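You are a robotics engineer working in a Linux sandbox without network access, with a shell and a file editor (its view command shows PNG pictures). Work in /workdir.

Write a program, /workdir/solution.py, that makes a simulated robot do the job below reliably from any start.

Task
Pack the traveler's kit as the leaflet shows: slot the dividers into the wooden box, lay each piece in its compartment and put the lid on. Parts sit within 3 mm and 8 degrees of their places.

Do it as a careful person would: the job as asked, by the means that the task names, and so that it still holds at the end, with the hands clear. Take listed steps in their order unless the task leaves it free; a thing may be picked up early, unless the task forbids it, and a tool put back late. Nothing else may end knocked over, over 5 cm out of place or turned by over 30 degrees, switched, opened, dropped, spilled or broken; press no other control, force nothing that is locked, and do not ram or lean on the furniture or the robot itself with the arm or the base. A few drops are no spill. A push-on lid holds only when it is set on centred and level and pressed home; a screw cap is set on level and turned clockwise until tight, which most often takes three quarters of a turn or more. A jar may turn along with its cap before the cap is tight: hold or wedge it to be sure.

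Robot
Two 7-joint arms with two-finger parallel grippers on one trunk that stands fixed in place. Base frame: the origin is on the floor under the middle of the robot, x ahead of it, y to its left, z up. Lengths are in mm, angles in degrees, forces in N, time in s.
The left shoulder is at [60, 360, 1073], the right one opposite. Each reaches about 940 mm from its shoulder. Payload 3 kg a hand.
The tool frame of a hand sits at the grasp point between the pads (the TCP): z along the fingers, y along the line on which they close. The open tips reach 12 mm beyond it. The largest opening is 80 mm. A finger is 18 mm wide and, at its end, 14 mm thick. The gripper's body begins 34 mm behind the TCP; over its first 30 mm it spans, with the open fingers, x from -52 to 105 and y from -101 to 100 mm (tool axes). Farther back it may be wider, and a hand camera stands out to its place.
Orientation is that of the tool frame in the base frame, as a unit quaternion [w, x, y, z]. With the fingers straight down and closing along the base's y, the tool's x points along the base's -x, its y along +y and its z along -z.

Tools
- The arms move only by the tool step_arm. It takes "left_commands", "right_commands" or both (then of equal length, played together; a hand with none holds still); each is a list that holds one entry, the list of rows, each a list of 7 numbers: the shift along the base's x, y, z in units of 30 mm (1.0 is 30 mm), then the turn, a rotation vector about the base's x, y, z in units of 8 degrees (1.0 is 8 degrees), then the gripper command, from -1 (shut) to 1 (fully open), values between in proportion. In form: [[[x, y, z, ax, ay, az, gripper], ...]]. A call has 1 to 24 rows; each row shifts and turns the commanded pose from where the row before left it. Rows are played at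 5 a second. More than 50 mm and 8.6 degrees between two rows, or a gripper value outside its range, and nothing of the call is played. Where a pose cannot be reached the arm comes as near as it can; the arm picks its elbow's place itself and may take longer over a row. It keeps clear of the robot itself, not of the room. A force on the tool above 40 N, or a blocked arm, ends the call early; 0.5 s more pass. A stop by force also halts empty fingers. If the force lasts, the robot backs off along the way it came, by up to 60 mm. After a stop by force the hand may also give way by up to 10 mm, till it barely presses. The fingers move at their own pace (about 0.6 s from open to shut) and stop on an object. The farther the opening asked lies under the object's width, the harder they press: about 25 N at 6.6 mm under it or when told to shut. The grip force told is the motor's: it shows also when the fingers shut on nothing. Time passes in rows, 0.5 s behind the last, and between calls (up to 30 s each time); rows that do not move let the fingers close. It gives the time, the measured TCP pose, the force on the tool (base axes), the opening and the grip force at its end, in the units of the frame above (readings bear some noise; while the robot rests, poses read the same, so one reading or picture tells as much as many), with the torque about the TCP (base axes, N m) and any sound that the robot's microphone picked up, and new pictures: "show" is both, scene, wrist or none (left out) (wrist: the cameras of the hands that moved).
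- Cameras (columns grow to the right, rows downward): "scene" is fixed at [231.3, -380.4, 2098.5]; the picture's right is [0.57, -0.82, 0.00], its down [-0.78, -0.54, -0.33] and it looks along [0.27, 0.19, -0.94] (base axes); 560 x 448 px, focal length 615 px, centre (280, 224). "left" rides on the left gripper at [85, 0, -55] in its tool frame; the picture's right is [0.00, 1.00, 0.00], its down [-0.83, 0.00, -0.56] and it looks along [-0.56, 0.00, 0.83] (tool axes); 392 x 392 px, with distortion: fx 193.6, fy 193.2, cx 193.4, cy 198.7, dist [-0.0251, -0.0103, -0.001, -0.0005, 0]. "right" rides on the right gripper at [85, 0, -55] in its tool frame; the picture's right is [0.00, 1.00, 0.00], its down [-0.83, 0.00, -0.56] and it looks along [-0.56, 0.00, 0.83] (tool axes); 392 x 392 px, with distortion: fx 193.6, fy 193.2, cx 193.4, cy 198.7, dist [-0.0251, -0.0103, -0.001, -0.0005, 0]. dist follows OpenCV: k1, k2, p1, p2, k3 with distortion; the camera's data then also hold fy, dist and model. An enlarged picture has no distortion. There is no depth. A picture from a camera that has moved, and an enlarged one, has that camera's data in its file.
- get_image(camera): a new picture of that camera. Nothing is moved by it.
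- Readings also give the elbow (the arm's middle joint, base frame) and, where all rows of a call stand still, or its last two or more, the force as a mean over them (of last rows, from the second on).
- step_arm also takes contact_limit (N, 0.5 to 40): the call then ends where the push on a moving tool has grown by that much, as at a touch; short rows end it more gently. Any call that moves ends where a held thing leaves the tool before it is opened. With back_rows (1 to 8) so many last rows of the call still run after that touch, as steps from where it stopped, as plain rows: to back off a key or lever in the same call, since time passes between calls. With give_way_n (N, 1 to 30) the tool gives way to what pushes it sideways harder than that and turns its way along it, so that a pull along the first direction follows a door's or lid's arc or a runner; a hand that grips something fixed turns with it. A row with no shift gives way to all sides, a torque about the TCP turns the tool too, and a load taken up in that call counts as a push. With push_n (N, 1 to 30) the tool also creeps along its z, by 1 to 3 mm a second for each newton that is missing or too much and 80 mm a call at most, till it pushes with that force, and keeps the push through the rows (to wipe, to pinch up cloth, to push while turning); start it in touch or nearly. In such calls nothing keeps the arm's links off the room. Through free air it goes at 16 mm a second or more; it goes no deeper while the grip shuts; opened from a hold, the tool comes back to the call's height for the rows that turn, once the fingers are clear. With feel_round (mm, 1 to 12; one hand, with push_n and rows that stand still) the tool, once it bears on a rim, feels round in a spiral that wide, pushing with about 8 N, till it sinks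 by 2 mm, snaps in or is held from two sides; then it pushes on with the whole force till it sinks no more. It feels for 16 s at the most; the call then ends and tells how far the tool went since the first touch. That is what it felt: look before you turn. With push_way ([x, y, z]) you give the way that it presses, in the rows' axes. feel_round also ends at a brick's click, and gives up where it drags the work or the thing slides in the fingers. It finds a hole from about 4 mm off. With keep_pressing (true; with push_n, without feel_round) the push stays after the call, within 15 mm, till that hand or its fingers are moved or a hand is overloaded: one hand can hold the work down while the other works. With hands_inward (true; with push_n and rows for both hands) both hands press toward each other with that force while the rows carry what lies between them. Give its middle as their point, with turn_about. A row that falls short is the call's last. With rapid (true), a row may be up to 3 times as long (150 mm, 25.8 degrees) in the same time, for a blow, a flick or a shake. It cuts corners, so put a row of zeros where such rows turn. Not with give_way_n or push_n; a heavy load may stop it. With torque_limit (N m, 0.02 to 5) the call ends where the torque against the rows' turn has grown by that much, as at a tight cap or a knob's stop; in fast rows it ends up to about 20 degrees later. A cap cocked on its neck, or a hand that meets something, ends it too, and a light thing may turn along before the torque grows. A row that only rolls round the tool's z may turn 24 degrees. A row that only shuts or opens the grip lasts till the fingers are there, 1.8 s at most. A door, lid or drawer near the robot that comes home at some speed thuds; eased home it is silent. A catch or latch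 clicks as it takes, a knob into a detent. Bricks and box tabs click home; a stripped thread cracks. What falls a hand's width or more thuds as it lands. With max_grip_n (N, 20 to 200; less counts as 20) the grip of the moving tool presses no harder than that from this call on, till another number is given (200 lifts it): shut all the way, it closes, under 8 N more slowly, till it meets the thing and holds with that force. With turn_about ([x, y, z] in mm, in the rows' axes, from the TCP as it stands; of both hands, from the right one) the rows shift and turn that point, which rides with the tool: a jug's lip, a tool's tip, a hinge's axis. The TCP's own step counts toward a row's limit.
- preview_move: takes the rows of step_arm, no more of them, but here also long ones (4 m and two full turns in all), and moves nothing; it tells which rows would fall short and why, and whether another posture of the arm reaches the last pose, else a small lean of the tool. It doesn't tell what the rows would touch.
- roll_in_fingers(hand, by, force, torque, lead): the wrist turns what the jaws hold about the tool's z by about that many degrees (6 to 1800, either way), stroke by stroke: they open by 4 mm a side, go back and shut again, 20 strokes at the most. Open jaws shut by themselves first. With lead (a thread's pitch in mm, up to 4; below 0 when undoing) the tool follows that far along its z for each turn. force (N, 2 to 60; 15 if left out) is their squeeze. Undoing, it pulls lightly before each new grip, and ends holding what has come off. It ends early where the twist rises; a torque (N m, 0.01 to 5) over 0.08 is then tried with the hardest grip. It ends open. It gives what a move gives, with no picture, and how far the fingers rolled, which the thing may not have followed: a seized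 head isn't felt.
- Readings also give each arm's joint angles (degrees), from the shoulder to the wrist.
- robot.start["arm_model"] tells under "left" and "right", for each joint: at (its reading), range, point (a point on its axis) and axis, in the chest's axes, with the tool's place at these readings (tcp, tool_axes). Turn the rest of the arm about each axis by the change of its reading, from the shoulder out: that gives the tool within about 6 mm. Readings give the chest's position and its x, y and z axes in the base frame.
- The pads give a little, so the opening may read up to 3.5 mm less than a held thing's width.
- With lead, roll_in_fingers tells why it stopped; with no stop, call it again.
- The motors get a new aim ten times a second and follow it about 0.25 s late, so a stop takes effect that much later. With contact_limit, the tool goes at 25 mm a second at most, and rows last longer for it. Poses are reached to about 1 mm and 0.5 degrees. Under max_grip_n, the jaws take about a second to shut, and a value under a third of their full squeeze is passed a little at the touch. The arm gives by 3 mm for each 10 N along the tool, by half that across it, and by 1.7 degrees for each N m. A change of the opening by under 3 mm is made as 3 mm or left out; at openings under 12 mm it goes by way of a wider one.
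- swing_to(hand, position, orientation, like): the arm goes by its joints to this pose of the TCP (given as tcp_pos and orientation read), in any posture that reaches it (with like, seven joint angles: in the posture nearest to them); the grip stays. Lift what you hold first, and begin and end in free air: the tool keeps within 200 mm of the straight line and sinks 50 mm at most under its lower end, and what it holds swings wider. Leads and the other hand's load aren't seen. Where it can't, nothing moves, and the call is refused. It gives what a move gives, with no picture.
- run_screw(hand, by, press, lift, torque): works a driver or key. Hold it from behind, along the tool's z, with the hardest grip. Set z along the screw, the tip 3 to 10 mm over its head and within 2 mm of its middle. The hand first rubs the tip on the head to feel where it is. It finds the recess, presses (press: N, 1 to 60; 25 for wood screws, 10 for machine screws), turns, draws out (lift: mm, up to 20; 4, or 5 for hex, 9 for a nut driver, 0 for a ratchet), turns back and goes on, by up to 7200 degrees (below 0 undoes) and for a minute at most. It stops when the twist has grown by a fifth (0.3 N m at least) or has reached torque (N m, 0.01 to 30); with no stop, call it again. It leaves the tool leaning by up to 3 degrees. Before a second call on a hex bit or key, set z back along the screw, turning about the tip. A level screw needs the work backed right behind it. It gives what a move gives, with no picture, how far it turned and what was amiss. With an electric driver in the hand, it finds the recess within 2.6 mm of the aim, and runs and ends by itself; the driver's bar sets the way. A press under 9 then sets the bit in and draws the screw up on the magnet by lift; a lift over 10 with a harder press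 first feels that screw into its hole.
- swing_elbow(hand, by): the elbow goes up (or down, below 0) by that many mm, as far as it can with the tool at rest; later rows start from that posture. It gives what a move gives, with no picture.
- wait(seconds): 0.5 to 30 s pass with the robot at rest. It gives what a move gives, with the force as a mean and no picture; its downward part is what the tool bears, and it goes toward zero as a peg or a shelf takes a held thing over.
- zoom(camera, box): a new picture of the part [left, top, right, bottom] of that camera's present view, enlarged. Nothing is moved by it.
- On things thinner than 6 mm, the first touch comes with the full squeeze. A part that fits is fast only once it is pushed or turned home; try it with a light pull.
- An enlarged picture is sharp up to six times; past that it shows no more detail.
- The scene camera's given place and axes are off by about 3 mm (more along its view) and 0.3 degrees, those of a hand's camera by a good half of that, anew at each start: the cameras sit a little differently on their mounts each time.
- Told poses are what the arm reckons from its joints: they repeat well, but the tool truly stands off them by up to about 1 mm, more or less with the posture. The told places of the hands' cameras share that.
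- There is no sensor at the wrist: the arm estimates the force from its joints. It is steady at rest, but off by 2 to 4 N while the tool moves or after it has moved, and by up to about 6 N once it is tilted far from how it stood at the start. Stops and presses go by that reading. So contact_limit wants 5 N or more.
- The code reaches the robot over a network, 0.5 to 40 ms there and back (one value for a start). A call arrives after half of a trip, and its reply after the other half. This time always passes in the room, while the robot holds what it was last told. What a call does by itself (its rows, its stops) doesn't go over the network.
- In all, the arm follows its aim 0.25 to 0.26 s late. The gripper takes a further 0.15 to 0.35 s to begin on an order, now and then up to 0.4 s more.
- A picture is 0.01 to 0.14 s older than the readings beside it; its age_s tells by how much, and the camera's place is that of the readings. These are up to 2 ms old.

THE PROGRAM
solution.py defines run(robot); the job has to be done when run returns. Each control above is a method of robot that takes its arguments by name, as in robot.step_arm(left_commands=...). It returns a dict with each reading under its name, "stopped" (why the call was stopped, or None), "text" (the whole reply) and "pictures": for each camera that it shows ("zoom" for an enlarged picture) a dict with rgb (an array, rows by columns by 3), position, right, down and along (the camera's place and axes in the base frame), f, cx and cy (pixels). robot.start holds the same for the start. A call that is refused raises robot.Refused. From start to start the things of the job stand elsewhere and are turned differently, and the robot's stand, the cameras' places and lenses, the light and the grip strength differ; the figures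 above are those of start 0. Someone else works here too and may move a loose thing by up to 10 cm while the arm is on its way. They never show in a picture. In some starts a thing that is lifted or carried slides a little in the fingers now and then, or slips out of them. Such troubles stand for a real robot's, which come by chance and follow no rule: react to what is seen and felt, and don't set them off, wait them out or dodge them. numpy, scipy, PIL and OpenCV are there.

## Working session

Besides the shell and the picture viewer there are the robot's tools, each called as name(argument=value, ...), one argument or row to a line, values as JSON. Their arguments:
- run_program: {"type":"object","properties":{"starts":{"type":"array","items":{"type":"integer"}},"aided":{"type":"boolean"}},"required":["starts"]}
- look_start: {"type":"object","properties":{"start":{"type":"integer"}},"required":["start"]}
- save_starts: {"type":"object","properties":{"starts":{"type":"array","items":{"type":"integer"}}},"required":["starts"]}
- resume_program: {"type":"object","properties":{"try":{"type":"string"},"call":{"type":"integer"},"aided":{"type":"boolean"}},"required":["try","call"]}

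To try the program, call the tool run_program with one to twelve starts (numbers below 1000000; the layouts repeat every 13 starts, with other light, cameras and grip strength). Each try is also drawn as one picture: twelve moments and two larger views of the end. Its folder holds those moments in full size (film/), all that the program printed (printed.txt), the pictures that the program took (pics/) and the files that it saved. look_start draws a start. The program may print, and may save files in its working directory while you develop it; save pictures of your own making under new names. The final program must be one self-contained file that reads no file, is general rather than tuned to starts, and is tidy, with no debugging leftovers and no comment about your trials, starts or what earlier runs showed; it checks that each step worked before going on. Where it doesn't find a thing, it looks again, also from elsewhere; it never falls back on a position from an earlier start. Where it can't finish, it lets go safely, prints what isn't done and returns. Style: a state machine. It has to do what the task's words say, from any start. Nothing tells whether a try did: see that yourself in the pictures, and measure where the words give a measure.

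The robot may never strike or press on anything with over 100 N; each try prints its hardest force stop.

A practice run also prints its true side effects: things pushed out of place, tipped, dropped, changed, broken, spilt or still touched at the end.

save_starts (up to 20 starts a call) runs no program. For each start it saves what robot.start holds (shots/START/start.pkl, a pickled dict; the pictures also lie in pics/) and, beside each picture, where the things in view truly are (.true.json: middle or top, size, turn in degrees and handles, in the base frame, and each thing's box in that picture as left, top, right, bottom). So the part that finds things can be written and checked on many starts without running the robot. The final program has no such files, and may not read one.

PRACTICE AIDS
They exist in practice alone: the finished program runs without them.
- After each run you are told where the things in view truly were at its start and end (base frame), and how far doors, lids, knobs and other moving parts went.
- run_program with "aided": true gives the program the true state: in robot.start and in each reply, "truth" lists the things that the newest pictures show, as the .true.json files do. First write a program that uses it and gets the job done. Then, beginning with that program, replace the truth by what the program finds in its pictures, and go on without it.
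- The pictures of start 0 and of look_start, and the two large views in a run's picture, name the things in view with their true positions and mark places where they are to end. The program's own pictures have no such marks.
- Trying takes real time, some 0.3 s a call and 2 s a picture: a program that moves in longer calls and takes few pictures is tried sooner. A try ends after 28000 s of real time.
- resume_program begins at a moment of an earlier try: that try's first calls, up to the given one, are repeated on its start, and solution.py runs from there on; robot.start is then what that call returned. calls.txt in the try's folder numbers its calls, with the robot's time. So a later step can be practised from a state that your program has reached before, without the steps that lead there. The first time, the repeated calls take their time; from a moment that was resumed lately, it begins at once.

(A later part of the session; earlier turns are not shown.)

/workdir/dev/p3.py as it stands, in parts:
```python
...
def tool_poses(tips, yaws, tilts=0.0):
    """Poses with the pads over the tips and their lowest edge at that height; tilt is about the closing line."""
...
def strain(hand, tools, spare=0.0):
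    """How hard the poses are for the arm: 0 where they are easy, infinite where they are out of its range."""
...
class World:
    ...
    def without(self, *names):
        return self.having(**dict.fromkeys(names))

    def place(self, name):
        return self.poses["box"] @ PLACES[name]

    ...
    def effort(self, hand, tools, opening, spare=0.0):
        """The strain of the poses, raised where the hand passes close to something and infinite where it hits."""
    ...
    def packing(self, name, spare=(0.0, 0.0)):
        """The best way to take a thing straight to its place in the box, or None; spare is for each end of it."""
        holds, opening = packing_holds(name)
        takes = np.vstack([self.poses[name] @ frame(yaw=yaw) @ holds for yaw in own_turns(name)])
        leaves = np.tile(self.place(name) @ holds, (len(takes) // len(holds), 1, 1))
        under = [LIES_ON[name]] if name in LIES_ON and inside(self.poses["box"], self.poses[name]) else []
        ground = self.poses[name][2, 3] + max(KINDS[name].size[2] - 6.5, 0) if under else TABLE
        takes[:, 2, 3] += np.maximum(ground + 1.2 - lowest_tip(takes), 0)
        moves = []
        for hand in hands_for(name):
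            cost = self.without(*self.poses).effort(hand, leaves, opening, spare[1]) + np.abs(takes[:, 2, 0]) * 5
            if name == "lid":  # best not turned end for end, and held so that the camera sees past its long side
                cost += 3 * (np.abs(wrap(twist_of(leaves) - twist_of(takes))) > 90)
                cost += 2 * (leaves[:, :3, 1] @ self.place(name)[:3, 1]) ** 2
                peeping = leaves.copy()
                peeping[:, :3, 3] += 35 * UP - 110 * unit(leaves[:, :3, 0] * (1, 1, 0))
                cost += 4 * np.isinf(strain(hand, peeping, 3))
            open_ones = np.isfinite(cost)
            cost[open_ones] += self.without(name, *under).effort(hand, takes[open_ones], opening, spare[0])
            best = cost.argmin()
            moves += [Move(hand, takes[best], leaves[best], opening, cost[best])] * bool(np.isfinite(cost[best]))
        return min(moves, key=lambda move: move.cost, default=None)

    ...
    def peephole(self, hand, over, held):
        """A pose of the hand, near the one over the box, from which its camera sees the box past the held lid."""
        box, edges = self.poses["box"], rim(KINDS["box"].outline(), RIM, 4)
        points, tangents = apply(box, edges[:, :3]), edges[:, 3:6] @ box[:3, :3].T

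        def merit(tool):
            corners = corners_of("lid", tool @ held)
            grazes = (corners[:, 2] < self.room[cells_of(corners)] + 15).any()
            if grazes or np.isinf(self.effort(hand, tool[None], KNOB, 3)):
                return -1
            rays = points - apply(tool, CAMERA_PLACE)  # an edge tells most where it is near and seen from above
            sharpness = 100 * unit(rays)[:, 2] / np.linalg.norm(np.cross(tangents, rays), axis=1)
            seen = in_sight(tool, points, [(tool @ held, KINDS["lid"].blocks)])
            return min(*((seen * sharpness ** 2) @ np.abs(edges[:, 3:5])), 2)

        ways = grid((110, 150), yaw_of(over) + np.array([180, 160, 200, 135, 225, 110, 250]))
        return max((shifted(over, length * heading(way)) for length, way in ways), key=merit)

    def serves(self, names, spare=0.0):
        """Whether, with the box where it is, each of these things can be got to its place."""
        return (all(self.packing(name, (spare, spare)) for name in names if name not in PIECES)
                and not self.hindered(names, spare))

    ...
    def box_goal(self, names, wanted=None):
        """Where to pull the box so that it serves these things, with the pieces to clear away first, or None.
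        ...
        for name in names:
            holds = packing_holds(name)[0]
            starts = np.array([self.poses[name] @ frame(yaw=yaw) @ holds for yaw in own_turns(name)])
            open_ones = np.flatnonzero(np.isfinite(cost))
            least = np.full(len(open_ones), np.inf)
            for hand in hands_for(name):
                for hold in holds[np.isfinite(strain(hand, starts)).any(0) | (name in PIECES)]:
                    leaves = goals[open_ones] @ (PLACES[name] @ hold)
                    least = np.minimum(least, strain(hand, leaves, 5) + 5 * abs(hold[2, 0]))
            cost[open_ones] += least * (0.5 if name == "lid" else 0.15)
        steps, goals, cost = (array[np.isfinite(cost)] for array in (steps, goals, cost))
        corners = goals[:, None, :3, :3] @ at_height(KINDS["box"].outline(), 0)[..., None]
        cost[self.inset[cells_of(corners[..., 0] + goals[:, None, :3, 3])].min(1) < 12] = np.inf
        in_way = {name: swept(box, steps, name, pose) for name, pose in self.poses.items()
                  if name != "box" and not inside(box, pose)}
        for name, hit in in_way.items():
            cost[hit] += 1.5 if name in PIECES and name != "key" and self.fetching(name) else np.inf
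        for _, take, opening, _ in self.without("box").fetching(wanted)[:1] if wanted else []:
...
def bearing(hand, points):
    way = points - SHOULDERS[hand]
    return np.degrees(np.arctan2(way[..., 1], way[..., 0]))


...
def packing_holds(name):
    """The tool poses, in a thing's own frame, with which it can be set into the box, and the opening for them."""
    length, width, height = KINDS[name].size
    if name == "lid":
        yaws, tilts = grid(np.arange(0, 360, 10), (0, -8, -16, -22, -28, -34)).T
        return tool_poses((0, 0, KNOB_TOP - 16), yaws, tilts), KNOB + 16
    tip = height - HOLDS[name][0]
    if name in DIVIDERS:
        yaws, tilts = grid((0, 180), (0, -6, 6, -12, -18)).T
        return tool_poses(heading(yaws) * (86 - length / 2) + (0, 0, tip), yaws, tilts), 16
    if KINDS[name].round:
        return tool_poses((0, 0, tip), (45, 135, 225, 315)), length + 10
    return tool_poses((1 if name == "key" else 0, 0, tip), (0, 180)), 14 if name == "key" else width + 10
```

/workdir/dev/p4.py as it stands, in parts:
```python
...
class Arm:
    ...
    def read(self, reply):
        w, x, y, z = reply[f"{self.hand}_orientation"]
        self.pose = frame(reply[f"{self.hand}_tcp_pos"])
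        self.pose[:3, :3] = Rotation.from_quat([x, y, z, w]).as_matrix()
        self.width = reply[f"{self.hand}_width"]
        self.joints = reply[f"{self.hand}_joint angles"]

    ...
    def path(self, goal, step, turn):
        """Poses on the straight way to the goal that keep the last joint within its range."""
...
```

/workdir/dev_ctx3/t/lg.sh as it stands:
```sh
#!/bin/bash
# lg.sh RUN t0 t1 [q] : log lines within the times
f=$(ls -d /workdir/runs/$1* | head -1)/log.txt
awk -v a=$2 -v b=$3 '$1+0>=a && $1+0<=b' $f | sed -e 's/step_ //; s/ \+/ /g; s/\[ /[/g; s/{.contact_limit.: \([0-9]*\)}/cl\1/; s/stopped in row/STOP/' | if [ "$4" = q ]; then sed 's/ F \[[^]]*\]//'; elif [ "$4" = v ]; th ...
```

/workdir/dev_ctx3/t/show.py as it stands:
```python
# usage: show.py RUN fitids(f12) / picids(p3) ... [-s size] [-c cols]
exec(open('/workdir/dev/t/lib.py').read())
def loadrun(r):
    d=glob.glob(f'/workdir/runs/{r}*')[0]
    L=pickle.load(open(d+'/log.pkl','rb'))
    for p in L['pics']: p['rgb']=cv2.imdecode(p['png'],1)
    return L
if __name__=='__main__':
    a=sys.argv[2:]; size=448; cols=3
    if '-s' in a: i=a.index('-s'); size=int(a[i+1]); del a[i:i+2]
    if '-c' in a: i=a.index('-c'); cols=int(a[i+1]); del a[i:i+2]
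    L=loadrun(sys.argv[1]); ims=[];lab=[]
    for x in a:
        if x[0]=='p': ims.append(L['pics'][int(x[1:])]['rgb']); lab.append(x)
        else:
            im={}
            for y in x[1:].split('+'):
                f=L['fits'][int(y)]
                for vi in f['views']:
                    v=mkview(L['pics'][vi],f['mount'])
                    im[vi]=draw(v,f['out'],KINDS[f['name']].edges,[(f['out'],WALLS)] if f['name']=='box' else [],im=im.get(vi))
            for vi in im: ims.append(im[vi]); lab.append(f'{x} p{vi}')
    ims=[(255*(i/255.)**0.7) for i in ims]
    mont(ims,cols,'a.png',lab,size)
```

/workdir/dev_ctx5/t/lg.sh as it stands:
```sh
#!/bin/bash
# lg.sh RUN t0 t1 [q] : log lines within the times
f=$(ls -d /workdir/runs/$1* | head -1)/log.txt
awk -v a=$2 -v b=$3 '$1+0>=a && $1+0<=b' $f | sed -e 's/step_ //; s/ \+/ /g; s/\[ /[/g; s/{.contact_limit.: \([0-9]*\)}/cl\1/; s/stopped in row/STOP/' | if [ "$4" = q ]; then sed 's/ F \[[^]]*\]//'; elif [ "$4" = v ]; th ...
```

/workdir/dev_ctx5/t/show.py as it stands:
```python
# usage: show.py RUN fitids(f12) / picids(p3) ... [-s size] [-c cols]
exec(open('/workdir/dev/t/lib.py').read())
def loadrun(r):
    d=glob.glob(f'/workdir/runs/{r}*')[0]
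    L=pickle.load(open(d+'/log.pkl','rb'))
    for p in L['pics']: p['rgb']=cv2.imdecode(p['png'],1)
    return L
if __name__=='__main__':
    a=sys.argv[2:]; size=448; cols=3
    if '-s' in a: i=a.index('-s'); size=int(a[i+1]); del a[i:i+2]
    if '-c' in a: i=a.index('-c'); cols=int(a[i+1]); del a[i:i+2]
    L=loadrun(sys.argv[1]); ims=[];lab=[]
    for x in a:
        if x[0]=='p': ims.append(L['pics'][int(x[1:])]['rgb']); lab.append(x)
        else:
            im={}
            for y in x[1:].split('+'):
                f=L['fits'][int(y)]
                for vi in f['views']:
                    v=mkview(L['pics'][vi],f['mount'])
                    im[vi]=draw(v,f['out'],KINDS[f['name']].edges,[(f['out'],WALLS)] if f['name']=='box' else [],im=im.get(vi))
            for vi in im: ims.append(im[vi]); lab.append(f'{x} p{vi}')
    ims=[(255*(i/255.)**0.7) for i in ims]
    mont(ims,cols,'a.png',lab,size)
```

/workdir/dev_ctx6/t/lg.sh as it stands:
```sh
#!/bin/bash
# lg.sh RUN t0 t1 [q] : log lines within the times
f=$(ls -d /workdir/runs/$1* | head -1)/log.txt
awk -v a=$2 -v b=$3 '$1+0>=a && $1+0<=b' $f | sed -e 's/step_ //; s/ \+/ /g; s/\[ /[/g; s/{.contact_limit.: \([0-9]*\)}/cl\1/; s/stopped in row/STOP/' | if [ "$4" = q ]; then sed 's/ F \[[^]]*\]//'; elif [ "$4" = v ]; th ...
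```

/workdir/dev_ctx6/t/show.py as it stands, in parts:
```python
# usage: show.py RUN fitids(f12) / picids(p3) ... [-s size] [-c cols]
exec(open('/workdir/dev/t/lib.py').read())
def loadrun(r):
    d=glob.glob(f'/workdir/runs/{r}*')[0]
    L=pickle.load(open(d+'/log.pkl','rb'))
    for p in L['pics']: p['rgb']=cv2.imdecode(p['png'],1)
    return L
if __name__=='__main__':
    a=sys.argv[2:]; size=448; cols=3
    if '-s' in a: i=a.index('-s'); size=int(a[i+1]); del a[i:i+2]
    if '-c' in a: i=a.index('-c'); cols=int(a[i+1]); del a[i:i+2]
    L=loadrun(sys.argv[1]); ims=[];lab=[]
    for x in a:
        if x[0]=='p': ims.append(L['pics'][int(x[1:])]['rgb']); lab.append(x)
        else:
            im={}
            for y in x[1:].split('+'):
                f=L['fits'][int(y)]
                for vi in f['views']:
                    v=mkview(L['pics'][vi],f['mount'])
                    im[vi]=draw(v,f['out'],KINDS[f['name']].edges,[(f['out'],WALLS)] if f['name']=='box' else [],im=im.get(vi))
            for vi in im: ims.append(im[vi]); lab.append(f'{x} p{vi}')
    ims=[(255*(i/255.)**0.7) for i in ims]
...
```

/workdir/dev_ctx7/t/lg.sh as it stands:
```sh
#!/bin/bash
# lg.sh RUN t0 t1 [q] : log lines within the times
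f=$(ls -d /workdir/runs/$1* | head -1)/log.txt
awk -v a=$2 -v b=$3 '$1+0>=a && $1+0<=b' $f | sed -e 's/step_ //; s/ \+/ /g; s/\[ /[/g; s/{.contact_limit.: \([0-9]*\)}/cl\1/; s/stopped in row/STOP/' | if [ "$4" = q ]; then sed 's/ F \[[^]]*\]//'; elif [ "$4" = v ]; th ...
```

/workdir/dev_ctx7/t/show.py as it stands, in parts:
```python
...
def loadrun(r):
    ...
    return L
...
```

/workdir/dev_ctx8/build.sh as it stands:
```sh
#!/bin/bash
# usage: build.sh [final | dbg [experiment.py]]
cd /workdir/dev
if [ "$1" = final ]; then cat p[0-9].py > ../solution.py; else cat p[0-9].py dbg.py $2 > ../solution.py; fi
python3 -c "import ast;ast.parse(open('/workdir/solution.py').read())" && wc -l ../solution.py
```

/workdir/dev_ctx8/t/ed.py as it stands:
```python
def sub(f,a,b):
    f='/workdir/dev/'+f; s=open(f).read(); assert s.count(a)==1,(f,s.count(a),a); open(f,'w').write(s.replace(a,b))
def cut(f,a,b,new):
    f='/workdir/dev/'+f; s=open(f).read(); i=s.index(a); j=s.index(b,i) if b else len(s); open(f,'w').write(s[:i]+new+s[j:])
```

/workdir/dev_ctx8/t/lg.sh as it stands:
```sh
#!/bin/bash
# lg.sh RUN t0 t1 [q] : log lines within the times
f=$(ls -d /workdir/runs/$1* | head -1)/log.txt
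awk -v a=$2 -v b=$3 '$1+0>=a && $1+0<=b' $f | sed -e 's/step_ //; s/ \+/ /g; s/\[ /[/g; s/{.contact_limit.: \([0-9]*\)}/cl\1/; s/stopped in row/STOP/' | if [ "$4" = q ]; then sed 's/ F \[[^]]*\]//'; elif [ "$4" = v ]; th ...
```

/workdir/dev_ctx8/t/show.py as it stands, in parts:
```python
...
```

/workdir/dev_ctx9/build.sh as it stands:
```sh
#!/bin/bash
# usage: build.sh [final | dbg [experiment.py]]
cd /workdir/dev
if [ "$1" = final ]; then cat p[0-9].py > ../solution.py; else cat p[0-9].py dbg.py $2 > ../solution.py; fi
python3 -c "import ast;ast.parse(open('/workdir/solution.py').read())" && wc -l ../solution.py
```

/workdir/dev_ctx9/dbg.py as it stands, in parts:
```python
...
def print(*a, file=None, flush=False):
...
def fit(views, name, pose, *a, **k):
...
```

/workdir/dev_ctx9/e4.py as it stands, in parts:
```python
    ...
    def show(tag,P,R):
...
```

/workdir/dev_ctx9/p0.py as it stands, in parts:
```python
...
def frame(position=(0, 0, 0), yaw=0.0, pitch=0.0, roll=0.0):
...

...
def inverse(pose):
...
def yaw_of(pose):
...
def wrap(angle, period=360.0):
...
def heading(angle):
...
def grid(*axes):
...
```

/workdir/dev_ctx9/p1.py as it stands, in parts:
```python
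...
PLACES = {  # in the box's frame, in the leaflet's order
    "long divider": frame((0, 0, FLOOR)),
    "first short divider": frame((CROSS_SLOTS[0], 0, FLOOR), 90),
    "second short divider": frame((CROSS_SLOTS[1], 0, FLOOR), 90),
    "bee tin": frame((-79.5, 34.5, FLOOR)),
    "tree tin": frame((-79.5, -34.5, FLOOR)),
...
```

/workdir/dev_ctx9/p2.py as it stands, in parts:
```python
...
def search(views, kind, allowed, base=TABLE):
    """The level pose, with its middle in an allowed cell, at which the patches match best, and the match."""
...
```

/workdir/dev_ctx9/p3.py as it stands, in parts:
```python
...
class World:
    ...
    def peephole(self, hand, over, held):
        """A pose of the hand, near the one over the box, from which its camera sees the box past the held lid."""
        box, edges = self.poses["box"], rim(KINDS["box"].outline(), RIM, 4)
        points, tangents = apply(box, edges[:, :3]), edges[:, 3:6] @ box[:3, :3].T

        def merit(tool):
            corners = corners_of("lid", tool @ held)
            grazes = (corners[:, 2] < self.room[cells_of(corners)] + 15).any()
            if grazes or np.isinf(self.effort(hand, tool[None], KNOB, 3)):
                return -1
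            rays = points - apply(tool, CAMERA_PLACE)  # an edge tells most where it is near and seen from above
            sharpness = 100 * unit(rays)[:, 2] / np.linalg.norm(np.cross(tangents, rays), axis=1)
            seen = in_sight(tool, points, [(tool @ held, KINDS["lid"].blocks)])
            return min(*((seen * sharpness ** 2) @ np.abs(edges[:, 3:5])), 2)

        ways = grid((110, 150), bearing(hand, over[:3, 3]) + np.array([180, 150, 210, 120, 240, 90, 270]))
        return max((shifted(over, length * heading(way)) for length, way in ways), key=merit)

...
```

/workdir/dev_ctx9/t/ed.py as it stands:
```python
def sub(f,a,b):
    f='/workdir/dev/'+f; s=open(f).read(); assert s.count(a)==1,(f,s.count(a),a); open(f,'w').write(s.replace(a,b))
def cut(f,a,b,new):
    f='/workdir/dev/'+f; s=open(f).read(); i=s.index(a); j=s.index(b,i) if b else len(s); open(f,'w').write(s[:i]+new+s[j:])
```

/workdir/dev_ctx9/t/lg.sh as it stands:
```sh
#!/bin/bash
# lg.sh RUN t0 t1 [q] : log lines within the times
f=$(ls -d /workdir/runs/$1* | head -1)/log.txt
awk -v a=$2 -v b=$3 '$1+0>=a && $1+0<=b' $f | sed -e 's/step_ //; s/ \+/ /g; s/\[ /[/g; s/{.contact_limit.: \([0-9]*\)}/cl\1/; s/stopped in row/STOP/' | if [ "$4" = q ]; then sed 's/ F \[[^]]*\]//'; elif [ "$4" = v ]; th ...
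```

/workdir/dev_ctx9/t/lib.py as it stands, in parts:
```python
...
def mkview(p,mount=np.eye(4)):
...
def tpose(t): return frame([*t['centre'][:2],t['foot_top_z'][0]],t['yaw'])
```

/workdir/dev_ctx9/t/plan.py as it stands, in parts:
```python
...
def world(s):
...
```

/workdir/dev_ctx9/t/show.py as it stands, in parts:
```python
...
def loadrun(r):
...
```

```bash
cd /workdir && python3 - <<'E'
exec(open('/workdir/dev/t/ed.py').read())
cut('p3.py','''                peeping = leaves.copy()''','''            open_ones = np.isfinite(cost)
            cost[open_ones] += self.without(name, *under)''','''                cost += 4 * (leaves[:, :3, 0] @ heading(bearing(hand, self.place(name)[:3, 3])) < 0.3)
                cost += 5 * (leaves[:, 2, 0] < 0.2)
''')
sub('p3.py','''        ways = grid((110, 150), yaw_of(over) + np.array([180, 160, 200, 135, 225, 110, 250]))
''','''        ways = grid((110, 150), bearing(hand, over[:3, 3]) + np.array([180, 150, 210, 120, 240, 90, 270]))
''')
E
python3 - <<'E'
exec(open('/workdir/dev/t/lib.py').read())
print(tool_poses((0,0,0),0,-16)[0].round(2))
E
(OMP_NUM_THREADS=1 timeout 560 python3 dev/t/simplan.py 'range(0,39,2)' > /tmp/sp1.txt 2>&1 & OMP_NUM_THREADS=1 timeout 560 python3 dev/t/simplan.py '[*range(1,39,2),40,53,66,79,92]' > /tmp/sp2.txt 2>&1; wait); cat /tmp/sp1.txt /tmp/sp2.txt | sort -k2 -n | sed 's/s .*; LID/ LID/' | awk '{printf "%s | ", $0} NR%2==0{print ""}'
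```

```text
[[-0.96  0.   -0.28  1.38]
 [ 0.    1.    0.    0.  ]
 [ 0.28  0.   -0.96 14.02]
 [ 0.    0.    0.    1.  ]]
0 0 ok 4 LID l a-80 t16 peep 110/150 [7.7 4.2] | 13 0 ok 7 LID l a-71 t22 peep 110/-180 [2.1 5.1] | 
26 0 ok 4 LID l a-80 t16 peep 110/150 [5.9 4.6] | 1 1 ok 12 LID l a-35 t34 peep 150/-180 [7.1 3. ] | 
14 1 ok 16 LID l a-21 t16 peep 150/-150 [3.9 2.1] | 27 1 ok 15 LID l a-21 t16 peep 150/120 [0.5 2.2] | 
40 1 ok 15 LID l a-21 t16 peep 150/-150 [1.8 2.6] | 53 1 ok 15 LID l a-21 t16 peep 150/-150 [3.6 2.4] | 
66 1 ok 15 LID l a-21 t16 peep 150/150 [0.5 0.9] | 79 1 ok 15 LID l a-21 t16 peep 110/-150 [5.6 1.5] | 
92 1 ok 15 LID l a-80 t16 peep 110/-180 [13.9  2.5] | 15 2 ok 8 LID l a-90 t22 peep 110/150 [10.   4.4] | 
2 2 ok 4 LID l a-90 t22 peep 110/150 [10.1  3.9] | 28 2 ok 8 LID l a-81 t22 peep 110/150 [12.  3.] | 
16 3 ok 5 LID l a-81 t22 peep 110/150 [10.5  3.7] | 29 3 ok 5 LID l a-81 t22 peep 110/150 [12.  3.] | 
3 3 ok 5 LID l a-90 t16 peep 150/120 [8.2 1. ] | 17 4 ok 2 LID r a82 t34 peep 110/120 [6.3 4.7] | 
30 4 ok 2 LID r a82 t34 peep 110/90 [9.  1.1] | 4 4 ok 1 LID r a82 t34 peep 110/120 [6.3 4.7] | 
18 5 ok 2 LID l a-81 t22 peep 110/150 [8.6 4.1] | 31 5 ok 1 LID l a-81 t22 peep 110/150 [8.9 4.1] | 
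5 5 ok 1 LID l a-81 t22 peep 110/150 [9.  4.1] | 19 6 ok 25 LID l a-81 t22 peep 110/150 [10.2  4.2] | 
32 6 ok 6 LID l a-80 t16 peep 110/150 [13.6  3. ] | 6 6 ok 5 LID l a-80 t16 peep 110/150 [13.7  3. ] | 
20 7 ok 5 LID l a-71 t22 peep 110/-180 [2.7 4.9] | 33 7 ok 5 LID l a-71 t22 peep 110/-180 [2.4 4.9] | 
7 7 ok 5 LID l a-62 t22 peep 110/-180 [3.4 4.4] | 21 8 ok 5 LID l a-81 t22 peep 110/150 [10.5  3.7] | 
34 8 ok 8 LID l a-81 t22 peep 110/150 [9.2 4.1] | 8 8 ok 5 LID l a-81 t28 peep 110/150 [10.9  2.7] | 
22 9 ok 3 LID l a-80 t16 peep 110/150 [9.4 4.3] | 35 9 ok 3 LID l a-90 t22 peep 110/150 [10.9  2.7] | 
9 9 ok 3 LID l a-80 t16 peep 110/150 [8.1 4.3] | 10 10 ok 5 LID l a-90 t16 peep 110/150 [10.8  4.9] | 
23 10 ok 5 LID l a-90 t16 peep 110/150 [10.6  5.4] | 36 10 ok 5 LID l a-80 t16 peep 110/150 [6.8 4.7] | 
11 11 ok 4 LID l a-81 t22 peep 110/150 [9.3 4.1] | 24 11 ok 4 LID l a-90 t28 peep 110/150 [9.3 3.5] | 
37 11 ok 4 LID l a-81 t22 peep 110/150 [8.9 4.1] | 12 12 ok 4 LID l a-90 t16 peep 110/150 [11.2  4.6] | 
25 12 ok 4 LID l a-90 t22 peep 110/150 [10.6  3.1] | 38 12 ok 4 LID l a-80 t16 peep 110/150 [9.  4.3] | 
```

```bash
cd /workdir && cat > /tmp/t6.py <<'E'
exec(open('/workdir/dev/t/plan.py').read().split("\nif __name__")[0])
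out=[]
for k in range(13):
    w=world(k); names=list(PLACES)
    if w.serves(names,2): out.append(f'{k}:-'); continue
    g=w.box_goal(names); out.append(f"{k}:{(g[0][:2,3]-w.poses['box'][:2,3]).round().astype(int)}{round(wrap(yaw_of(g[0])-yaw_of(w.poses['box'])))}{[n[:4] for n in g[1]] or ''}")
print(' '.join(out))
E
python3 /tmp/t6.py; python3 - <<'E'
exec(open('/workdir/dev/t/ed.py').read())
sub('p3.py','''                cost += 5 * (leaves[:, 2, 0] < 0.2)
''','')
sub('p3.py','''                cost += 2 * (leaves[:, :3, 1] @ self.place(name)[:3, 1]) ** 2
''','')
sub('p3.py','''            cost = self.without(*self.poses).effort(hand, leaves, opening, spare[1]) + np.abs(takes[:, 2, 0]) * 5
            if name == "lid":  # best not turned end for end, and held so that the camera sees past its long side
''','''            cost = self.without(*self.poses).effort(hand, leaves, opening, spare[1])
            cost += np.resize(awkwardness(name, holds), len(cost))
            if name == "lid":  # best not turned end for end, and held with the camera on the far side
''')
sub('p3.py','''                    least = np.minimum(least, strain(hand, leaves, 5) + 5 * abs(hold[2, 0]))
''','''                    least = np.minimum(least, strain(hand, leaves, 5) + awkwardness(name, hold))
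''')
sub('p3.py','(0, -8, -16, -22, -28, -34)).T','(-16, -22, -28, -34)).T  # so the camera sees past it')
s=open('/workdir/dev/p3.py').read()
s+='''

def awkwardness(name, holds):
    """A hold is best upright; that of the lid has the camera over a long side."""
    return 5 * np.abs(holds[..., 2, 0]) + 2 * holds[..., 1, 1] ** 2 * (name == "lid")
'''
open('/workdir/dev/p3.py','w').write(s)
E
python3 /tmp/t6.py
(OMP_NUM_THREADS=1 timeout 560 python3 dev/t/simplan.py 'range(0,39,2)' > /tmp/sp1.txt 2>&1 & OMP_NUM_THREADS=1 timeout 560 python3 dev/t/simplan.py '[*range(1,39,2),40,53,66,79,92]' > /tmp/sp2.txt 2>&1; wait); cat /tmp/sp1.txt /tmp/sp2.txt | sort -k2 -n | sed 's/stage //g; s/SHOVE/SH/g; s/peep [^ ]* //; s/->[^;]*//; s/ t0//g; s/  */ /g'
```

```text
0:[-32  20]0 1:[-40 -20]40 2:[-80   0]0['bee '] 3:[-24 -10]5 4:- 5:- 6:[-32   0]10 7:[-8  0]15 8:[-48  10]-5 9:[-32  20]20 10:[-112   10]0['stam'] 11:[-40  10]45 12:[-32  20]0
0:[-32  20]0 1:[-48 -10]25 2:[-80   0]0['bee '] 3:[-40   0]-15 4:- 5:- 6:[-24 -40]-10 7:[-8  0]15 8:[-48  10]-5 9:[-40  20]20 10:[-112   10]0['stam'] 11:[-40  10]45 12:[-32  20]0
0 0 ok 4s slide; mani; LID l a-80 t16 [7.7 4.2]
13 0 ok 7s slide; SH box; slide; mani; LID l a-81 t22 [12.2 2.6]
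26 0 ok 4s slide; SH stamp; mani; LID l a-80 t16 [5.9 4.6]
1 1 ok 12s slide; bee t18; stam; slide; teal t42; LID l a-21 t16 [3.8 2.1]
14 1 ok 15s slide; bee t18; stam; slide; teal t39; SH manil; LID l a-21 t16 [3.9 2.1]
27 1 ok 16s slide; bee t18; stam; slide; teal t39; SH pink ; LID l a-21 t16 [0.5 2.2]
40 1 ok 14s slide; bee t18; stam; slide; teal t39; SH manil; LID l a-21 t16 [1.8 2.6]
53 1 ok 14s slide; SH bee t; bee t6; stam; slide; teal t39; LID l a-21 t16 [3.6 2.4]
66 1 ok 14s slide; bee t18; stam; slide; teal t39; SH red t; LID l a-21 t16 [0.5 0.9]
79 1 ok 13s slide; bee t18; stam; slide; teal t39; SH red t; LID l a-21 t16 [1.2 1.7]
92 1 ok 13s slide; bee t18; stam; slide; teal t39; SH pink ; LID l a-80 t16 [13.9 2.5]
15 2 ok 7s bee ; slide; SH box; slide; tree; LID l a-90 t22 [10. 4.4]
2 2 ok 4s bee ; slide; tree; LID l a-90 t16 [10.7 5.4]
28 2 ok 7s bee ; slide; SH box; slide; tree; LID l a-81 t22 [12. 3.]
16 3 ok 4s slide; bee t24; teal t33; SH stamp; mani t6; LID l a-81 t22 [10.5 3.7]
29 3 ok 5s slide; SH bee t; bee t21; teal t39; mani t6; LID l a-90 t16 [11. 4.5]
3 3 ok 4s slide; bee t27; teal t36; LID l a-90 t16 [8.2 1. ]
17 4 ok 2s bee t18; stam; pink t6; SH manil; LID r a82 t34 [6.3 4.7]
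30 4 ok 2s bee t18; SH tree ; stam; pink t6; LID r a82 t34 [9. 1.1]
4 4 ok 1s bee t15; stam; LID r a82 t34 [6.3 4.7]
18 5 ok 2s bee t15; tree; SH teal ; stam t18; LID l a-81 t22 [8.6 4.1]
31 5 ok 1s bee t15; tree; stam t18; SH red t; LID l a-81 t22 [8.9 4.1]
5 5 ok 1s bee t15; tree; stam t18; LID l a-81 t22 [9. 4.1]
19 6 ok 22s slide; SH box; slide; bee t15; stam; mani; PULL red t35; red t21; key t27; LID l a-81 t22 [6.6 4.8]
32 6 ok 15s slide; bee t15; SH tree ; stam; mani; PULL red t40; red t18; key t9; LID l a-81 t28 [8.6 4.2]
6 6 ok 5s slide; bee t15; red t33; LID l a-80 t16 [13.7 3. ]
20 7 ok 5s slide; bee ; SH tree ; teal t9; PULL red t30; LID l a-71 t22 [2.7 4.9]
33 7 ok 5s slide; bee ; teal t12; SH stamp; PULL red t30; LID l a-71 t22 [2.4 4.9]
7 7 ok 5s slide; bee ; teal t12; PULL red t30; LID l a-62 t22 [3.4 4.4]
21 8 ok 5s slide; bee ; stam; SH manil; mani t15; red t6; LID l a-81 t22 [10.5 3.7]
34 8 ok 8s slide; SH box; slide; bee ; stam; mani t33; LID l a-81 t22 [9.2 4.1]
8 8 ok 5s slide; bee ; stam; mani t33; red t6; LID l a-81 t28 [10.9 2.7]
22 9 ok 3s slide; bee t36; SH teal ; PULL mani t25; mani; LID l a-90 t16 [11.2 4.6]
35 9 ok 3s slide; bee t36; SH teal ; PULL mani t25; mani; LID l a-80 t16 [8.1 4.3]
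9 9 ok 3s slide; bee t36; PULL mani t25; LID l a-80 t16 [13.3 3.4]
10 10 ok 5s stam; slide; bee t21; mani t6; LID l a-90 t16 [10.8 4.9]
23 10 ok 5s stam; slide; bee t21; SH pink ; mani t6; LID l a-90 t16 [10.6 5.4]
36 10 ok 5s stam; slide; bee t21; SH tree ; tree; mani t6; LID l a-80 t16 [6.8 4.7]
11 11 ok 4s slide; tree; mani t15; key; LID l a-81 t22 [9.3 4.1]
24 11 ok 4s slide; tree; SH teal ; mani t15; LID l a-90 t28 [9.3 3.5]
37 11 ok 4s slide; tree; SH pink ; mani t15; LID l a-81 t22 [8.9 4.1]
12 12 ok 4s slide; bee t18; red t33; LID l a-90 t16 [11.2 4.6]
25 12 ok 4s slide; bee t18; SH tree ; red t30; LID l a-80 t16 [10.6 3.9]
38 12 ok 4s slide; bee t18; SH stamp; red t30; LID l a-80 t16 [9. 4.3]
```

```bash
cd /workdir && python3 - <<'E'
exec(open('/workdir/dev/t/ed.py').read())
sub('p3.py','''            cost = self.without(*self.poses).effort(hand, leaves, opening, spare[1])
            cost += np.resize(awkwardness(name, holds), len(cost))
            if name == "lid":  # best not turned end for end, and held with the camera on the far side
''','''            cost = self.without(*self.poses).effort(hand, leaves, opening, spare[1]) + np.abs(takes[:, 2, 0]) * 5
            if name == "lid":  # best not turned end for end, and held with the camera over the far long side
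                cost += 2 * (leaves[:, :3, 1] @ self.place(name)[:3, 1]) ** 2
''')
sub('p3.py','awkwardness(name, hold))','5 * abs(hold[2, 0]))')
cut('p3.py','''

def awkwardness''',None,'')
E
python3 /tmp/t6.py; tail -5 dev/p3.py; dev/build.sh dbg
```

```text
0:[-32  20]0 1:[-40 -20]40 2:[-80   0]0['bee '] 3:[-24 -10]5 4:- 5:- 6:[-32   0]10 7:[-8  0]15 8:[-48  10]-5 9:[-32  20]20 10:[-112   10]0['stam'] 11:[-40  10]45 12:[-32  20]0
        return tool_poses(heading(yaws) * (86 - length / 2) + (0, 0, tip), yaws, tilts), 16
    if KINDS[name].round:
        return tool_poses((0, 0, tip), (45, 135, 225, 315)), length + 10
    return tool_poses((1 if name == "key" else 0, 0, tip), (0, 180)), 14 if name == "key" else width + 10

2172 ../solution.py
```

run_program(
  starts=[105,118],
  aided=true,
)

```text
start 105: the program ran to its end; ended at 879 s after 718 calls; force stops 0; side effects: none; picture: runs/039_start105/film.png
truly, at the start (base frame, mm): keepsake box middle [795.0, -131.0, 760.0], turned -92.0 degrees; long divider middle [671.0, 136.0, 755.0], turned -79.0 degrees; short divider middle [605.0, 123.0, 755.0], turned -79.0 degrees; short divider middle [638.0, 130.0, 755.0], turned -79.0 degrees; bee seal tin middle [896.0, -335.0, 748.0], turned 111.0 degrees; tree seal tin middle [833.0, -459.0, 748.0], turned 161.0 degrees; teal washi tape middle [913.0, -122.0, 747.0], turned 162.0 degrees; postage stamp box middle [613.0, -37.0, 748.0], turned -133.0 degrees; pink ticket bundle middle [627.0, -424.0, 748.0], turned 36.0 degrees; manila tag bundle middle [781.0, -364.0, 747.0], turned -44.0 degrees; red washi tape middle [600.0, -257.0, 747.0], turned -128.0 degrees; little brass key middle [671.0, -240.0, 753.0], turned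 -73.0 degrees; keepsake box lid middle [824.0, 148.0, 756.0], turned -105.0 degrees; key rest middle [670.0, -239.0, 745.0], turned -73.0 degrees; divider rest middle [638.0, 130.0, 746.0], turned -79.0 degrees; teal box left front ear middle [607.0, 387.0, 741.0], turned to -0.0 degrees (shut 90.0, open 0.0)
truly, at the end (base frame, mm): keepsake box middle [698.0, -71.0, 760.0], turned -42.0 degrees; long divider middle [698.0, -71.0, 756.0], turned -42.0 degrees; short divider middle [716.0, -87.0, 756.0], turned -132.0 degrees; short divider middle [665.0, -41.0, 756.0], turned -132.0 degrees; bee seal tin middle [662.0, 7.0, 753.0], turned -43.0 degrees; tree seal tin middle [621.0, -46.0, 753.0], turned -42.0 degrees; postage stamp box middle [667.0, -90.0, 753.0], turned -42.0 degrees; manila tag bundle middle [727.0, -143.0, 752.0], turned -42.0 degrees; red washi tape middle [714.0, -38.0, 767.0], turned -20.0 degrees; little brass key middle [728.0, -143.0, 762.0], turned -42.0 degrees; keepsake box lid middle [699.0, -71.0, 790.0], turned -42.0 degrees; key rest middle [670.0, -239.0, 745.0], turned -73.0 degrees; teal box left front ear middle [607.0, 387.0, 741.0], turned to -0.0 degrees (shut 90.0, open 0.0); teal box left side middle [606.0, 489.0, 741.0], turned to 0.0 degrees (shut 90.0, open 0.0); teal box left back ear middle [607.0, 590.0, 741.0], turned to 0.0 degrees (shut 90.0, open 0.0); teal box front wall middle [735.0, 387.0, 741.0], turned to -0.0 degrees (shut 90.0, open 0.0)
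truly, parts that move: teal box left front ear turns from 90 (shut) to 0 (open) degrees: -0 at the start, -0 to -0 on the way, -0 at the end; teal box left side turns from 90 (shut) to 0 (open) degrees: 0 at the start, 0 to 0 on the way, 0 at the end; teal box inner wall turns from 90 (shut) to 0 (open) degrees: -0 at the start, -0 to -0 on the way, -0 at the end; teal box wall top turns from 90 (shut) to 0 (open) degrees: -0 at the start, -0 to -0 on the way, -0 at the end; teal box left back ear turns from 90 (shut) to 0 (open) degrees: 0 at the start, 0 to 0 on the way, 0 at the end; teal box front wall turns from 90 (shut) to 0 (open) degrees: -0 at the start, -0 to -0 on the way, -0 at the end
292 Setback: the bee tin has moved in the fingers.
775 tree [-5.1 -0.8] 0
pics 145 cpu 33

start 118: the program ran to its end; ended at 943 s after 764 calls; force stops 0; side effects: none; picture: runs/039_start118/film.png
truly, at the start (base frame, mm): keepsake box middle [795.0, -131.0, 760.0], turned -92.0 degrees; long divider middle [671.0, 136.0, 755.0], turned -79.0 degrees; short divider middle [605.0, 123.0, 755.0], turned -79.0 degrees; short divider middle [638.0, 130.0, 755.0], turned -79.0 degrees; bee seal tin middle [896.0, -335.0, 748.0], turned 111.0 degrees; tree seal tin middle [833.0, -459.0, 748.0], turned 161.0 degrees; teal washi tape middle [913.0, -122.0, 747.0], turned 162.0 degrees; postage stamp box middle [613.0, -37.0, 748.0], turned -133.0 degrees; pink ticket bundle middle [627.0, -424.0, 748.0], turned 36.0 degrees; manila tag bundle middle [781.0, -364.0, 747.0], turned -44.0 degrees; red washi tape middle [600.0, -257.0, 747.0], turned -128.0 degrees; little brass key middle [671.0, -240.0, 753.0], turned -73.0 degrees; keepsake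 box lid middle [824.0, 148.0, 756.0], turned -105.0 degrees; divider rest middle [638.0, 130.0, 746.0], turned -79.0 degrees; key rest middle [670.0, -239.0, 745.0], turned -73.0 degrees; teal box inner wall middle [735.0, 327.0, 741.0], turned to -0.0 degrees (shut 90.0, open 0.0)
truly, at the end (base frame, mm): keepsake box middle [700.0, -79.0, 760.0], turned -23.0 degrees; long divider middle [700.0, -80.0, 756.0], turned -23.0 degrees; short divider middle [722.0, -89.0, 756.0], turned -113.0 degrees; short divider middle [659.0, -62.0, 756.0], turned -113.0 degrees; bee seal tin middle [640.0, -18.0, 753.0], turned -22.0 degrees; tree seal tin middle [614.0, -80.0, 753.0], turned -23.0 degrees; postage stamp box middle [677.0, -108.0, 753.0], turned -23.0 degrees; manila tag bundle middle [750.0, -138.0, 752.0], turned -23.0 degrees; red washi tape middle [703.0, -44.0, 767.0], turned -150.0 degrees; little brass key middle [751.0, -137.0, 762.0], turned -23.0 degrees; keepsake box lid middle [700.0, -79.0, 790.0], turned -23.0 degrees; key rest middle [670.0, -239.0, 745.0], turned -73.0 degrees; teal box left front ear middle [607.0, 387.0, 741.0], turned to -0.0 degrees (shut 90.0, open 0.0); teal box left side middle [606.0, 489.0, 741.0], turned to 0.0 degrees (shut 90.0, open 0.0); teal box left back ear middle [607.0, 590.0, 741.0], turned to 0.0 degrees (shut 90.0, open 0.0); teal box front wall middle [735.0, 387.0, 741.0], turned to -0.0 degrees (shut 90.0, open 0.0)
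truly, parts that move: teal box inner wall turns from 90 (shut) to 0 (open) degrees: -0 at the start, -0 to -0 on the way, -0 at the end; teal box left front ear turns from 90 (shut) to 0 (open) degrees: -0 at the start, -0 to -0 on the way, -0 at the end; teal box left side turns from 90 (shut) to 0 (open) degrees: 0 at the start, 0 to 0 on the way, 0 at the end; teal box wall top turns from 90 (shut) to 0 (open) degrees: -0 at the start, -0 to -0 on the way, -0 at the end; teal box left back ear turns from 90 (shut) to 0 (open) degrees: 0 at the start, 0 to 0 on the way, 0 at the end; teal box front wall turns from 90 (shut) to 0 (open) degrees: -0 at the start, -0 to -0 on the way, -0 at the end
130 Setback: the held thing slipped out of the fingers.
407 Setback: the held thing slipped out of the fingers.
pics 154 cpu 45
```

```bash
cd /workdir && python3 - <<'E'
import glob,re
n=0
for f in sorted(glob.glob('runs/0[1-9]*/log.txt')):
    L=open(f).read().split('\n')
    if any('INJECT' in l for l in L): continue
    if not any('STATE' in l for l in L): continue
    n+=1; st=None; tf=None
    for i,l in enumerate(L):
        m=re.match(r'\s*([\d.]+) STATE (\w+) ?(.*)',l)
        if m:
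            if st and st[0]=='fetch': tf=float(m[1])
            st=(m[2],m[3])
        if 'SETBACK' in l and 'slipped' in l:
            p=[x for x in L[:i] if '#' in x][-1]
            print(f.split('/')[1],st,'%.1f'%(float(l.split()[0])-(tf or 0)),re.search(r'\[[^]]*\]',p)[0])
print(n)
E
```

```text
026_start40 ('lay', 'manila tags') 1.2 [780.4, -363.7, 827.6]
028_start43 ('slot', 'long divider') 22.1 [742.5, -247.1, 779.6]
028_start43 ('fit_lid', 'lid') 1.3 [820.2, 61.3, 840.9]
028_start45 ('lay', 'red tape') 1.9 [815.1, -307.9, 827.7]
028_start47 ('stage', 'red tape') 3.1 [839.6, -439.5, 771.4]
029_start42 ('stage', 'bee tin') 2.4 [836.8, -205.8, 830.8]
031_start60 ('lay', 'teal tape') 1.2 [790.5, -433.2, 828.5]
031_start60 ('lay', 'teal tape') 11.5 [796.7, -121.0, 794.0]
031_start62 ('stage', 'manila tags') 3.6 [839.4, -380.3, 768.6]
031_start63 ('level', 'second short divider') 1.1 [568.3, 138.9, 830.9]
031_start63 ('fit_lid', 'lid') 1.1 [807.4, 128.1, 827.7]
031_start64 ('stage', 'bee tin') 2.4 [841.2, -310.0, 829.4]
031_start65 ('lay', 'bee tin') 1.2 [770.6, -341.9, 828.0]
031_start65 ('lay', 'red tape') 5.5 [797.4, -283.6, 827.4]
032_start68 ('lay', 'manila tags') 1.3 [838.7, -341.4, 827.5]
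032_start72 ('stage', 'teal tape') 2.2 [838.9, -300.1, 829.3]
037_start79 ('level', 'first short divider') 2.3 [656.3, 109.6, 830.9]
037_start92 ('level', 'second short divider') 2.4 [638.5, 87.8, 831.5]
039_start118 ('slot', 'long divider') 17.9 [766.8, -176.6, 798.0]
039_start118 ('fetch', 'tree tin') 55.8 [834.1, -459.2, 773.6]
91
```

```bash
cd /workdir && W=130 dev/t/lg.sh 037_start79 158 192 v | tail -12; W=130 dev/t/lg.sh 037_start92 200 260 v | grep -n "SETB\|first\|second\|divid" | head -14; W=170 dev/t/lg.sh 039_start118 120 175 v | grep "SETB\|divider\|STATE" | head -20
```

```text
 178.8 fit34 red tape v[20, 21, 22] q0.85 [600.4 -258.7 740. ] 0.0/0.0 moved [0.2 0. 0. ] 0.0 err [0.4 -1.7 0.5] 128.0 tilt 0
 178.8 fit35 tree tin v[20, 21, 22] q0.73 [834.1 -460.4 740. ] 0.0/0.0 moved [-0.1 0. 0. ] 0.0 err [1.1 -1.4 0. ] -161.0 tilt 0
 178.8 fit36 manila tags v[20, 21, 22] q0.90 [782.6 -365.5 740. ] 135.6/0.0 moved [0.1 -0.1 0. ] -0.0 err [1.6 -1.5 0.4] 179.6 til
 178.8 fit37 key rest v[20, 21, 22] q0.81 [670.4 -239.7 740. ] 107.1/0.0 moved [-0. -0. 0.] -0.2 err [0.4 -0.7 0.5] -179.9 tilt 0
 178.8 fit38 bee tin v[20, 21, 22] q0.62 [898.6 -335.8 740. ] 0.0/0.0 moved [-0.1 0.3 0. ] 0.0 err [2.6 -0.8 0. ] -111.0 tilt 0
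 178.8 dividers {'first': [675.0, 147.0, 102.0], 'secon': [605.0, 121.0, 101.0]}
 178.8 STATE choose first short divider
 191.2 sign first short divider 0.0
 191.2 ident39 first short divider v[23] q0.31 [675.7 149.9 744. ] 101.5/0.0 moved [2.8 -1.6 0. ] -0.7 err [39.7 35.9 2. ] -177.5 
 191.2 SETBACK the first short divider is not where it was
 191.2 >> Setback: the first short divider is not where it was.
 191.2 STATE recover first short divider
1: 204.0 fit35 second short divider v[27] q0.99 [605. 123.2 744. ] 101.2/0.0 moved [0. 0.2 0. ] -0.0 err [0. 0.2 0. ] -179.8 tilt 0
2: 209.4 STATE level second short divider
3: 211.8 SETBACK the held thing slipped out of the fingers
5: 211.8 STATE recover second short divider
6: 215.9 STATE survey second short divider
9: 230.3 fit38 divider rest v[28, 29, 30] q0.72 [638.5 130.3 740. ] 101.2/0.0 moved [0.2 -3.3 0. ] -0.0 
18: 230.3 dividers {'secon': [675.0, 148.0, 103.0]}
19: 230.3 STATE choose second short divider
20: 230.3 STATE slide_box second short divider
 121.6 STATE slot long divider
 125.6 held20 long divider v[12] q1.00 [748.1 -130.5 807.2] -72.1/0.4 moved [-0.3 0. 0.2] -0.0 err [0.1 0.6 0.2] -0.1 tilt 0
 125.6 held21 long divider v[13] q1.00 [748.1 -130.6 807. ] -72.0/0.5 moved [0.2 -0. 0.1] -0.0 err [0.1 0.5 0. ] -0.0 tilt 0
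 129.7 SETBACK the held thing slipped out of the fingers
 129.7 STATE recover long divider
 134.3 STATE survey long divider
 149.0 fit25 divider rest v[15, 16, 17] q0.73 [637.5 130.8 740. ] 101.0/0.0 moved [0.1 -3.2 0. ] -0.2 
 149.0 dividers {'first': [638.0, 130.0, 101.0], 'secon': [604.0, 123.0, 101.0]}
 158.3 rummage34 long divider v[18, 19] q0.96 [755.1 -151.4 745.5] -69.2/0.1 moved [-0.9 -0.1 5.5] -3.6 err [0.1 0.5 0.5] -0.2 tilt 0
 163.8 fit35 long divider v[20] q0.96 [755.4 -151.4 745.5] -69.2/0.1 moved [-0. 0.3 0. ] 0.0 err [0.4 0.6 0.5] -0.2 tilt 0
 163.8 STATE choose long divider
 165.9 fit36 long divider v[21] q0.97 [755.4 -151.4 745.5] -69.2/0.1 moved [0. 0. 0.] 0.0 err [0.4 0.6 0.5] -0.2 tilt 0
 165.9 STATE plan_packing long divider
 165.9 STATE fetch long divider
 174.3 fit37 long divider v[22] q0.99 [755. -151.5 745.5] -69.2/0.1 moved [-0. -0.4 0. ] 0.0 err [0. 0.5 0.5] -0.2 tilt 0
```

```bash
cd /workdir && python3 - <<'E'
exec(open('/workdir/dev/t/show.py').read().split("if __name__")[0])
ims=[];lab=[]
for r,ids in (('037_start79',[20,23,27]),('037_start92',[28,31,33])):
    L=loadrun(r)
    for f in L['fits']:
        if f['kind']=='ident' and 'short' in f['name']: print(r,f['views'],f['name'],round(f['q'],2))
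E
python3 dev/t/show.py 037_start79 p20 p23 -s 560 -c 2; cp view/a.png view/b.png
```

```text
037_start79 [18] first short divider 0.93
037_start79 [23] first short divider 0.31
037_start79 [27] first short divider 0.28
037_start79 [31] first short divider 0.29
037_start79 [35] first short divider 0.29
037_start79 [40] first short divider 0.29
037_start79 [45] first short divider 0.29
037_start92 [18] first short divider 0.93
037_start92 [26] second short divider 0.97
037_start92 [34] second short divider 0.25
037_start92 [38] second short divider 0.27
037_start92 [42] second short divider 0.26
037_start92 [46] second short divider 0.26
037_start92 [50] second short divider 0.27
037_start92 [54] second short divider 0.26
```

View /workdir/view/b.png

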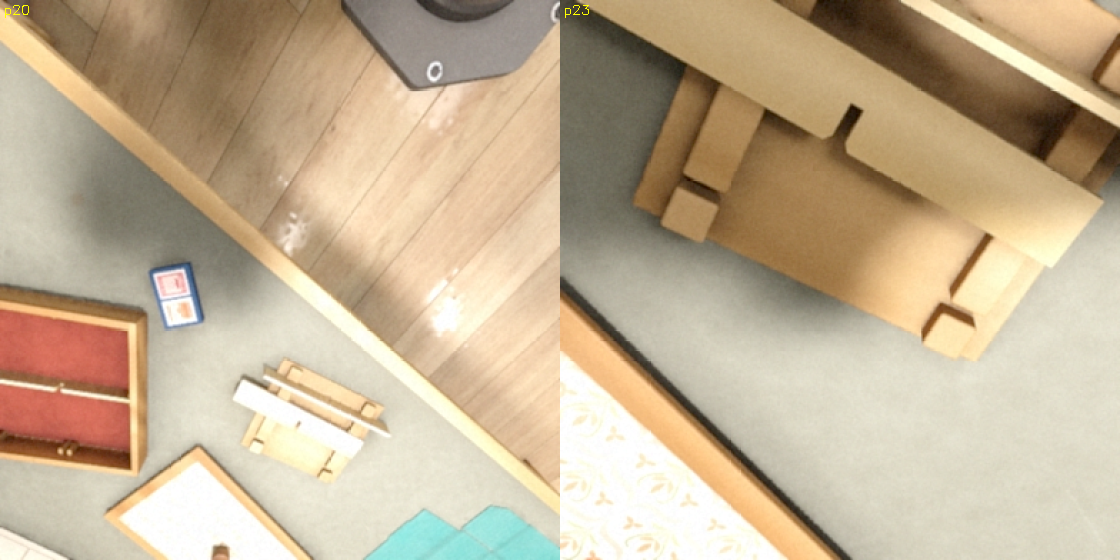

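```bash
cd /workdir && cat > /tmp/t7.py <<'E'
exec(open('/workdir/dev/t/show.py').read().split("if __name__")[0])
import os
for d in sorted(glob.glob(sys.argv[1])):
    r=os.path.basename(d)
    if not os.path.exists(d+'/log.pkl'): continue
    L=loadrun(r); fs=[f for f in L['fits'] if f['name']=='divider rest' and len(f['views'])==3][:1]
    for f in fs:
        views=[mkview(L['pics'][i],f['mount']) for i in f['views']]; rest=f['out']
        T=[t for i in f['views'] for t in (L['pics'][i]['truth'] or []) if 'long div' in t['name']]
        out=[]
        if not T: continue
        lp=tpose(T[0]); s=np.sign((inverse(rest)@lp)[1,3])
        if abs(wrap(yaw_of(rest)-yaw_of(lp),180))>20: rest=rest@frame(yaw=90); s=np.sign((inverse(rest)@lp)[1,3])
        for n,slot in (('long divider',34),('first short divider',0),('first short divider',-34),('long divider',0),('first short divider',34)):
            out.append(round(fit(views,n,rest@frame((0,slot*s,4)),7,3)[1],2))
        print(r,out,end=' | ')
E
(OMP_NUM_THREADS=1 python3 /tmp/t7.py 'runs/031*' > /tmp/a.txt & OMP_NUM_THREADS=1 python3 /tmp/t7.py 'runs/03[279]*' > /tmp/b.txt; wait); cat /tmp/a.txt /tmp/b.txt | sed 's/_start/_/g'
```

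```text
031_60 [0.64, 0.65, 0.81, 0.0, 0.36] | 031_61 [0.57, 0.62, 0.55, 0.0, 0.51] | 031_62 [0.62, 0.69, 0.69, 0.0, 0.37] | 031_63 [0.65, 0.64, 0.8, 0.0, 0.31] | 031_64 [0.57, 0.61, 0.64, 0.0, 0.53] | 031_65 [0.65, 0.62, 0.65, 0.0, 0.46] | 031_66 [0.59, 0.6, 0.62, 0.0, 0.49] | 031_67 [0.68, 0.7, 0.87, 0.0, 0.48] | 032_66 [0.59, 0.6, 0.62, 0.0, 0.49] | 032_68 [0.5, 0.6, 0.58, 0.0, 0.54] | 032_69 [0.62, 0.6, 0.92, 0.2, 0.27] | 032_70 [0.59, 0.62, 0.7, 0.0, 0.57] | 032_71 [0.65, 0.63, 0.51, 0.0, 0.52] | 032_72 [0.65, 0.61, 0.51, 0.0, 0.57] | 032_73 [0.61, 0.65, 0.69, 0.0, 0.55] | 032_74 [0.63, 0.62, 0.56, 0.0, 0.54] | 037_1002 [0.56, 0.61, 0.69, 0.0, 0.55] | 037_105 [0.61, 0.61, 0.68, 0.0, 0.44] | 037_79 [0.57, 0.58, 0.6, 0.0, 0.53] | 037_92 [0.6, 0.64, 0.7, 0.0, 0.55] | 039_105 [0.59, 0.62, 0.65, 0.0, 0.34] | 039_118 [0.6, 0.63, 0.72, 0.0, 0.56] | 
```

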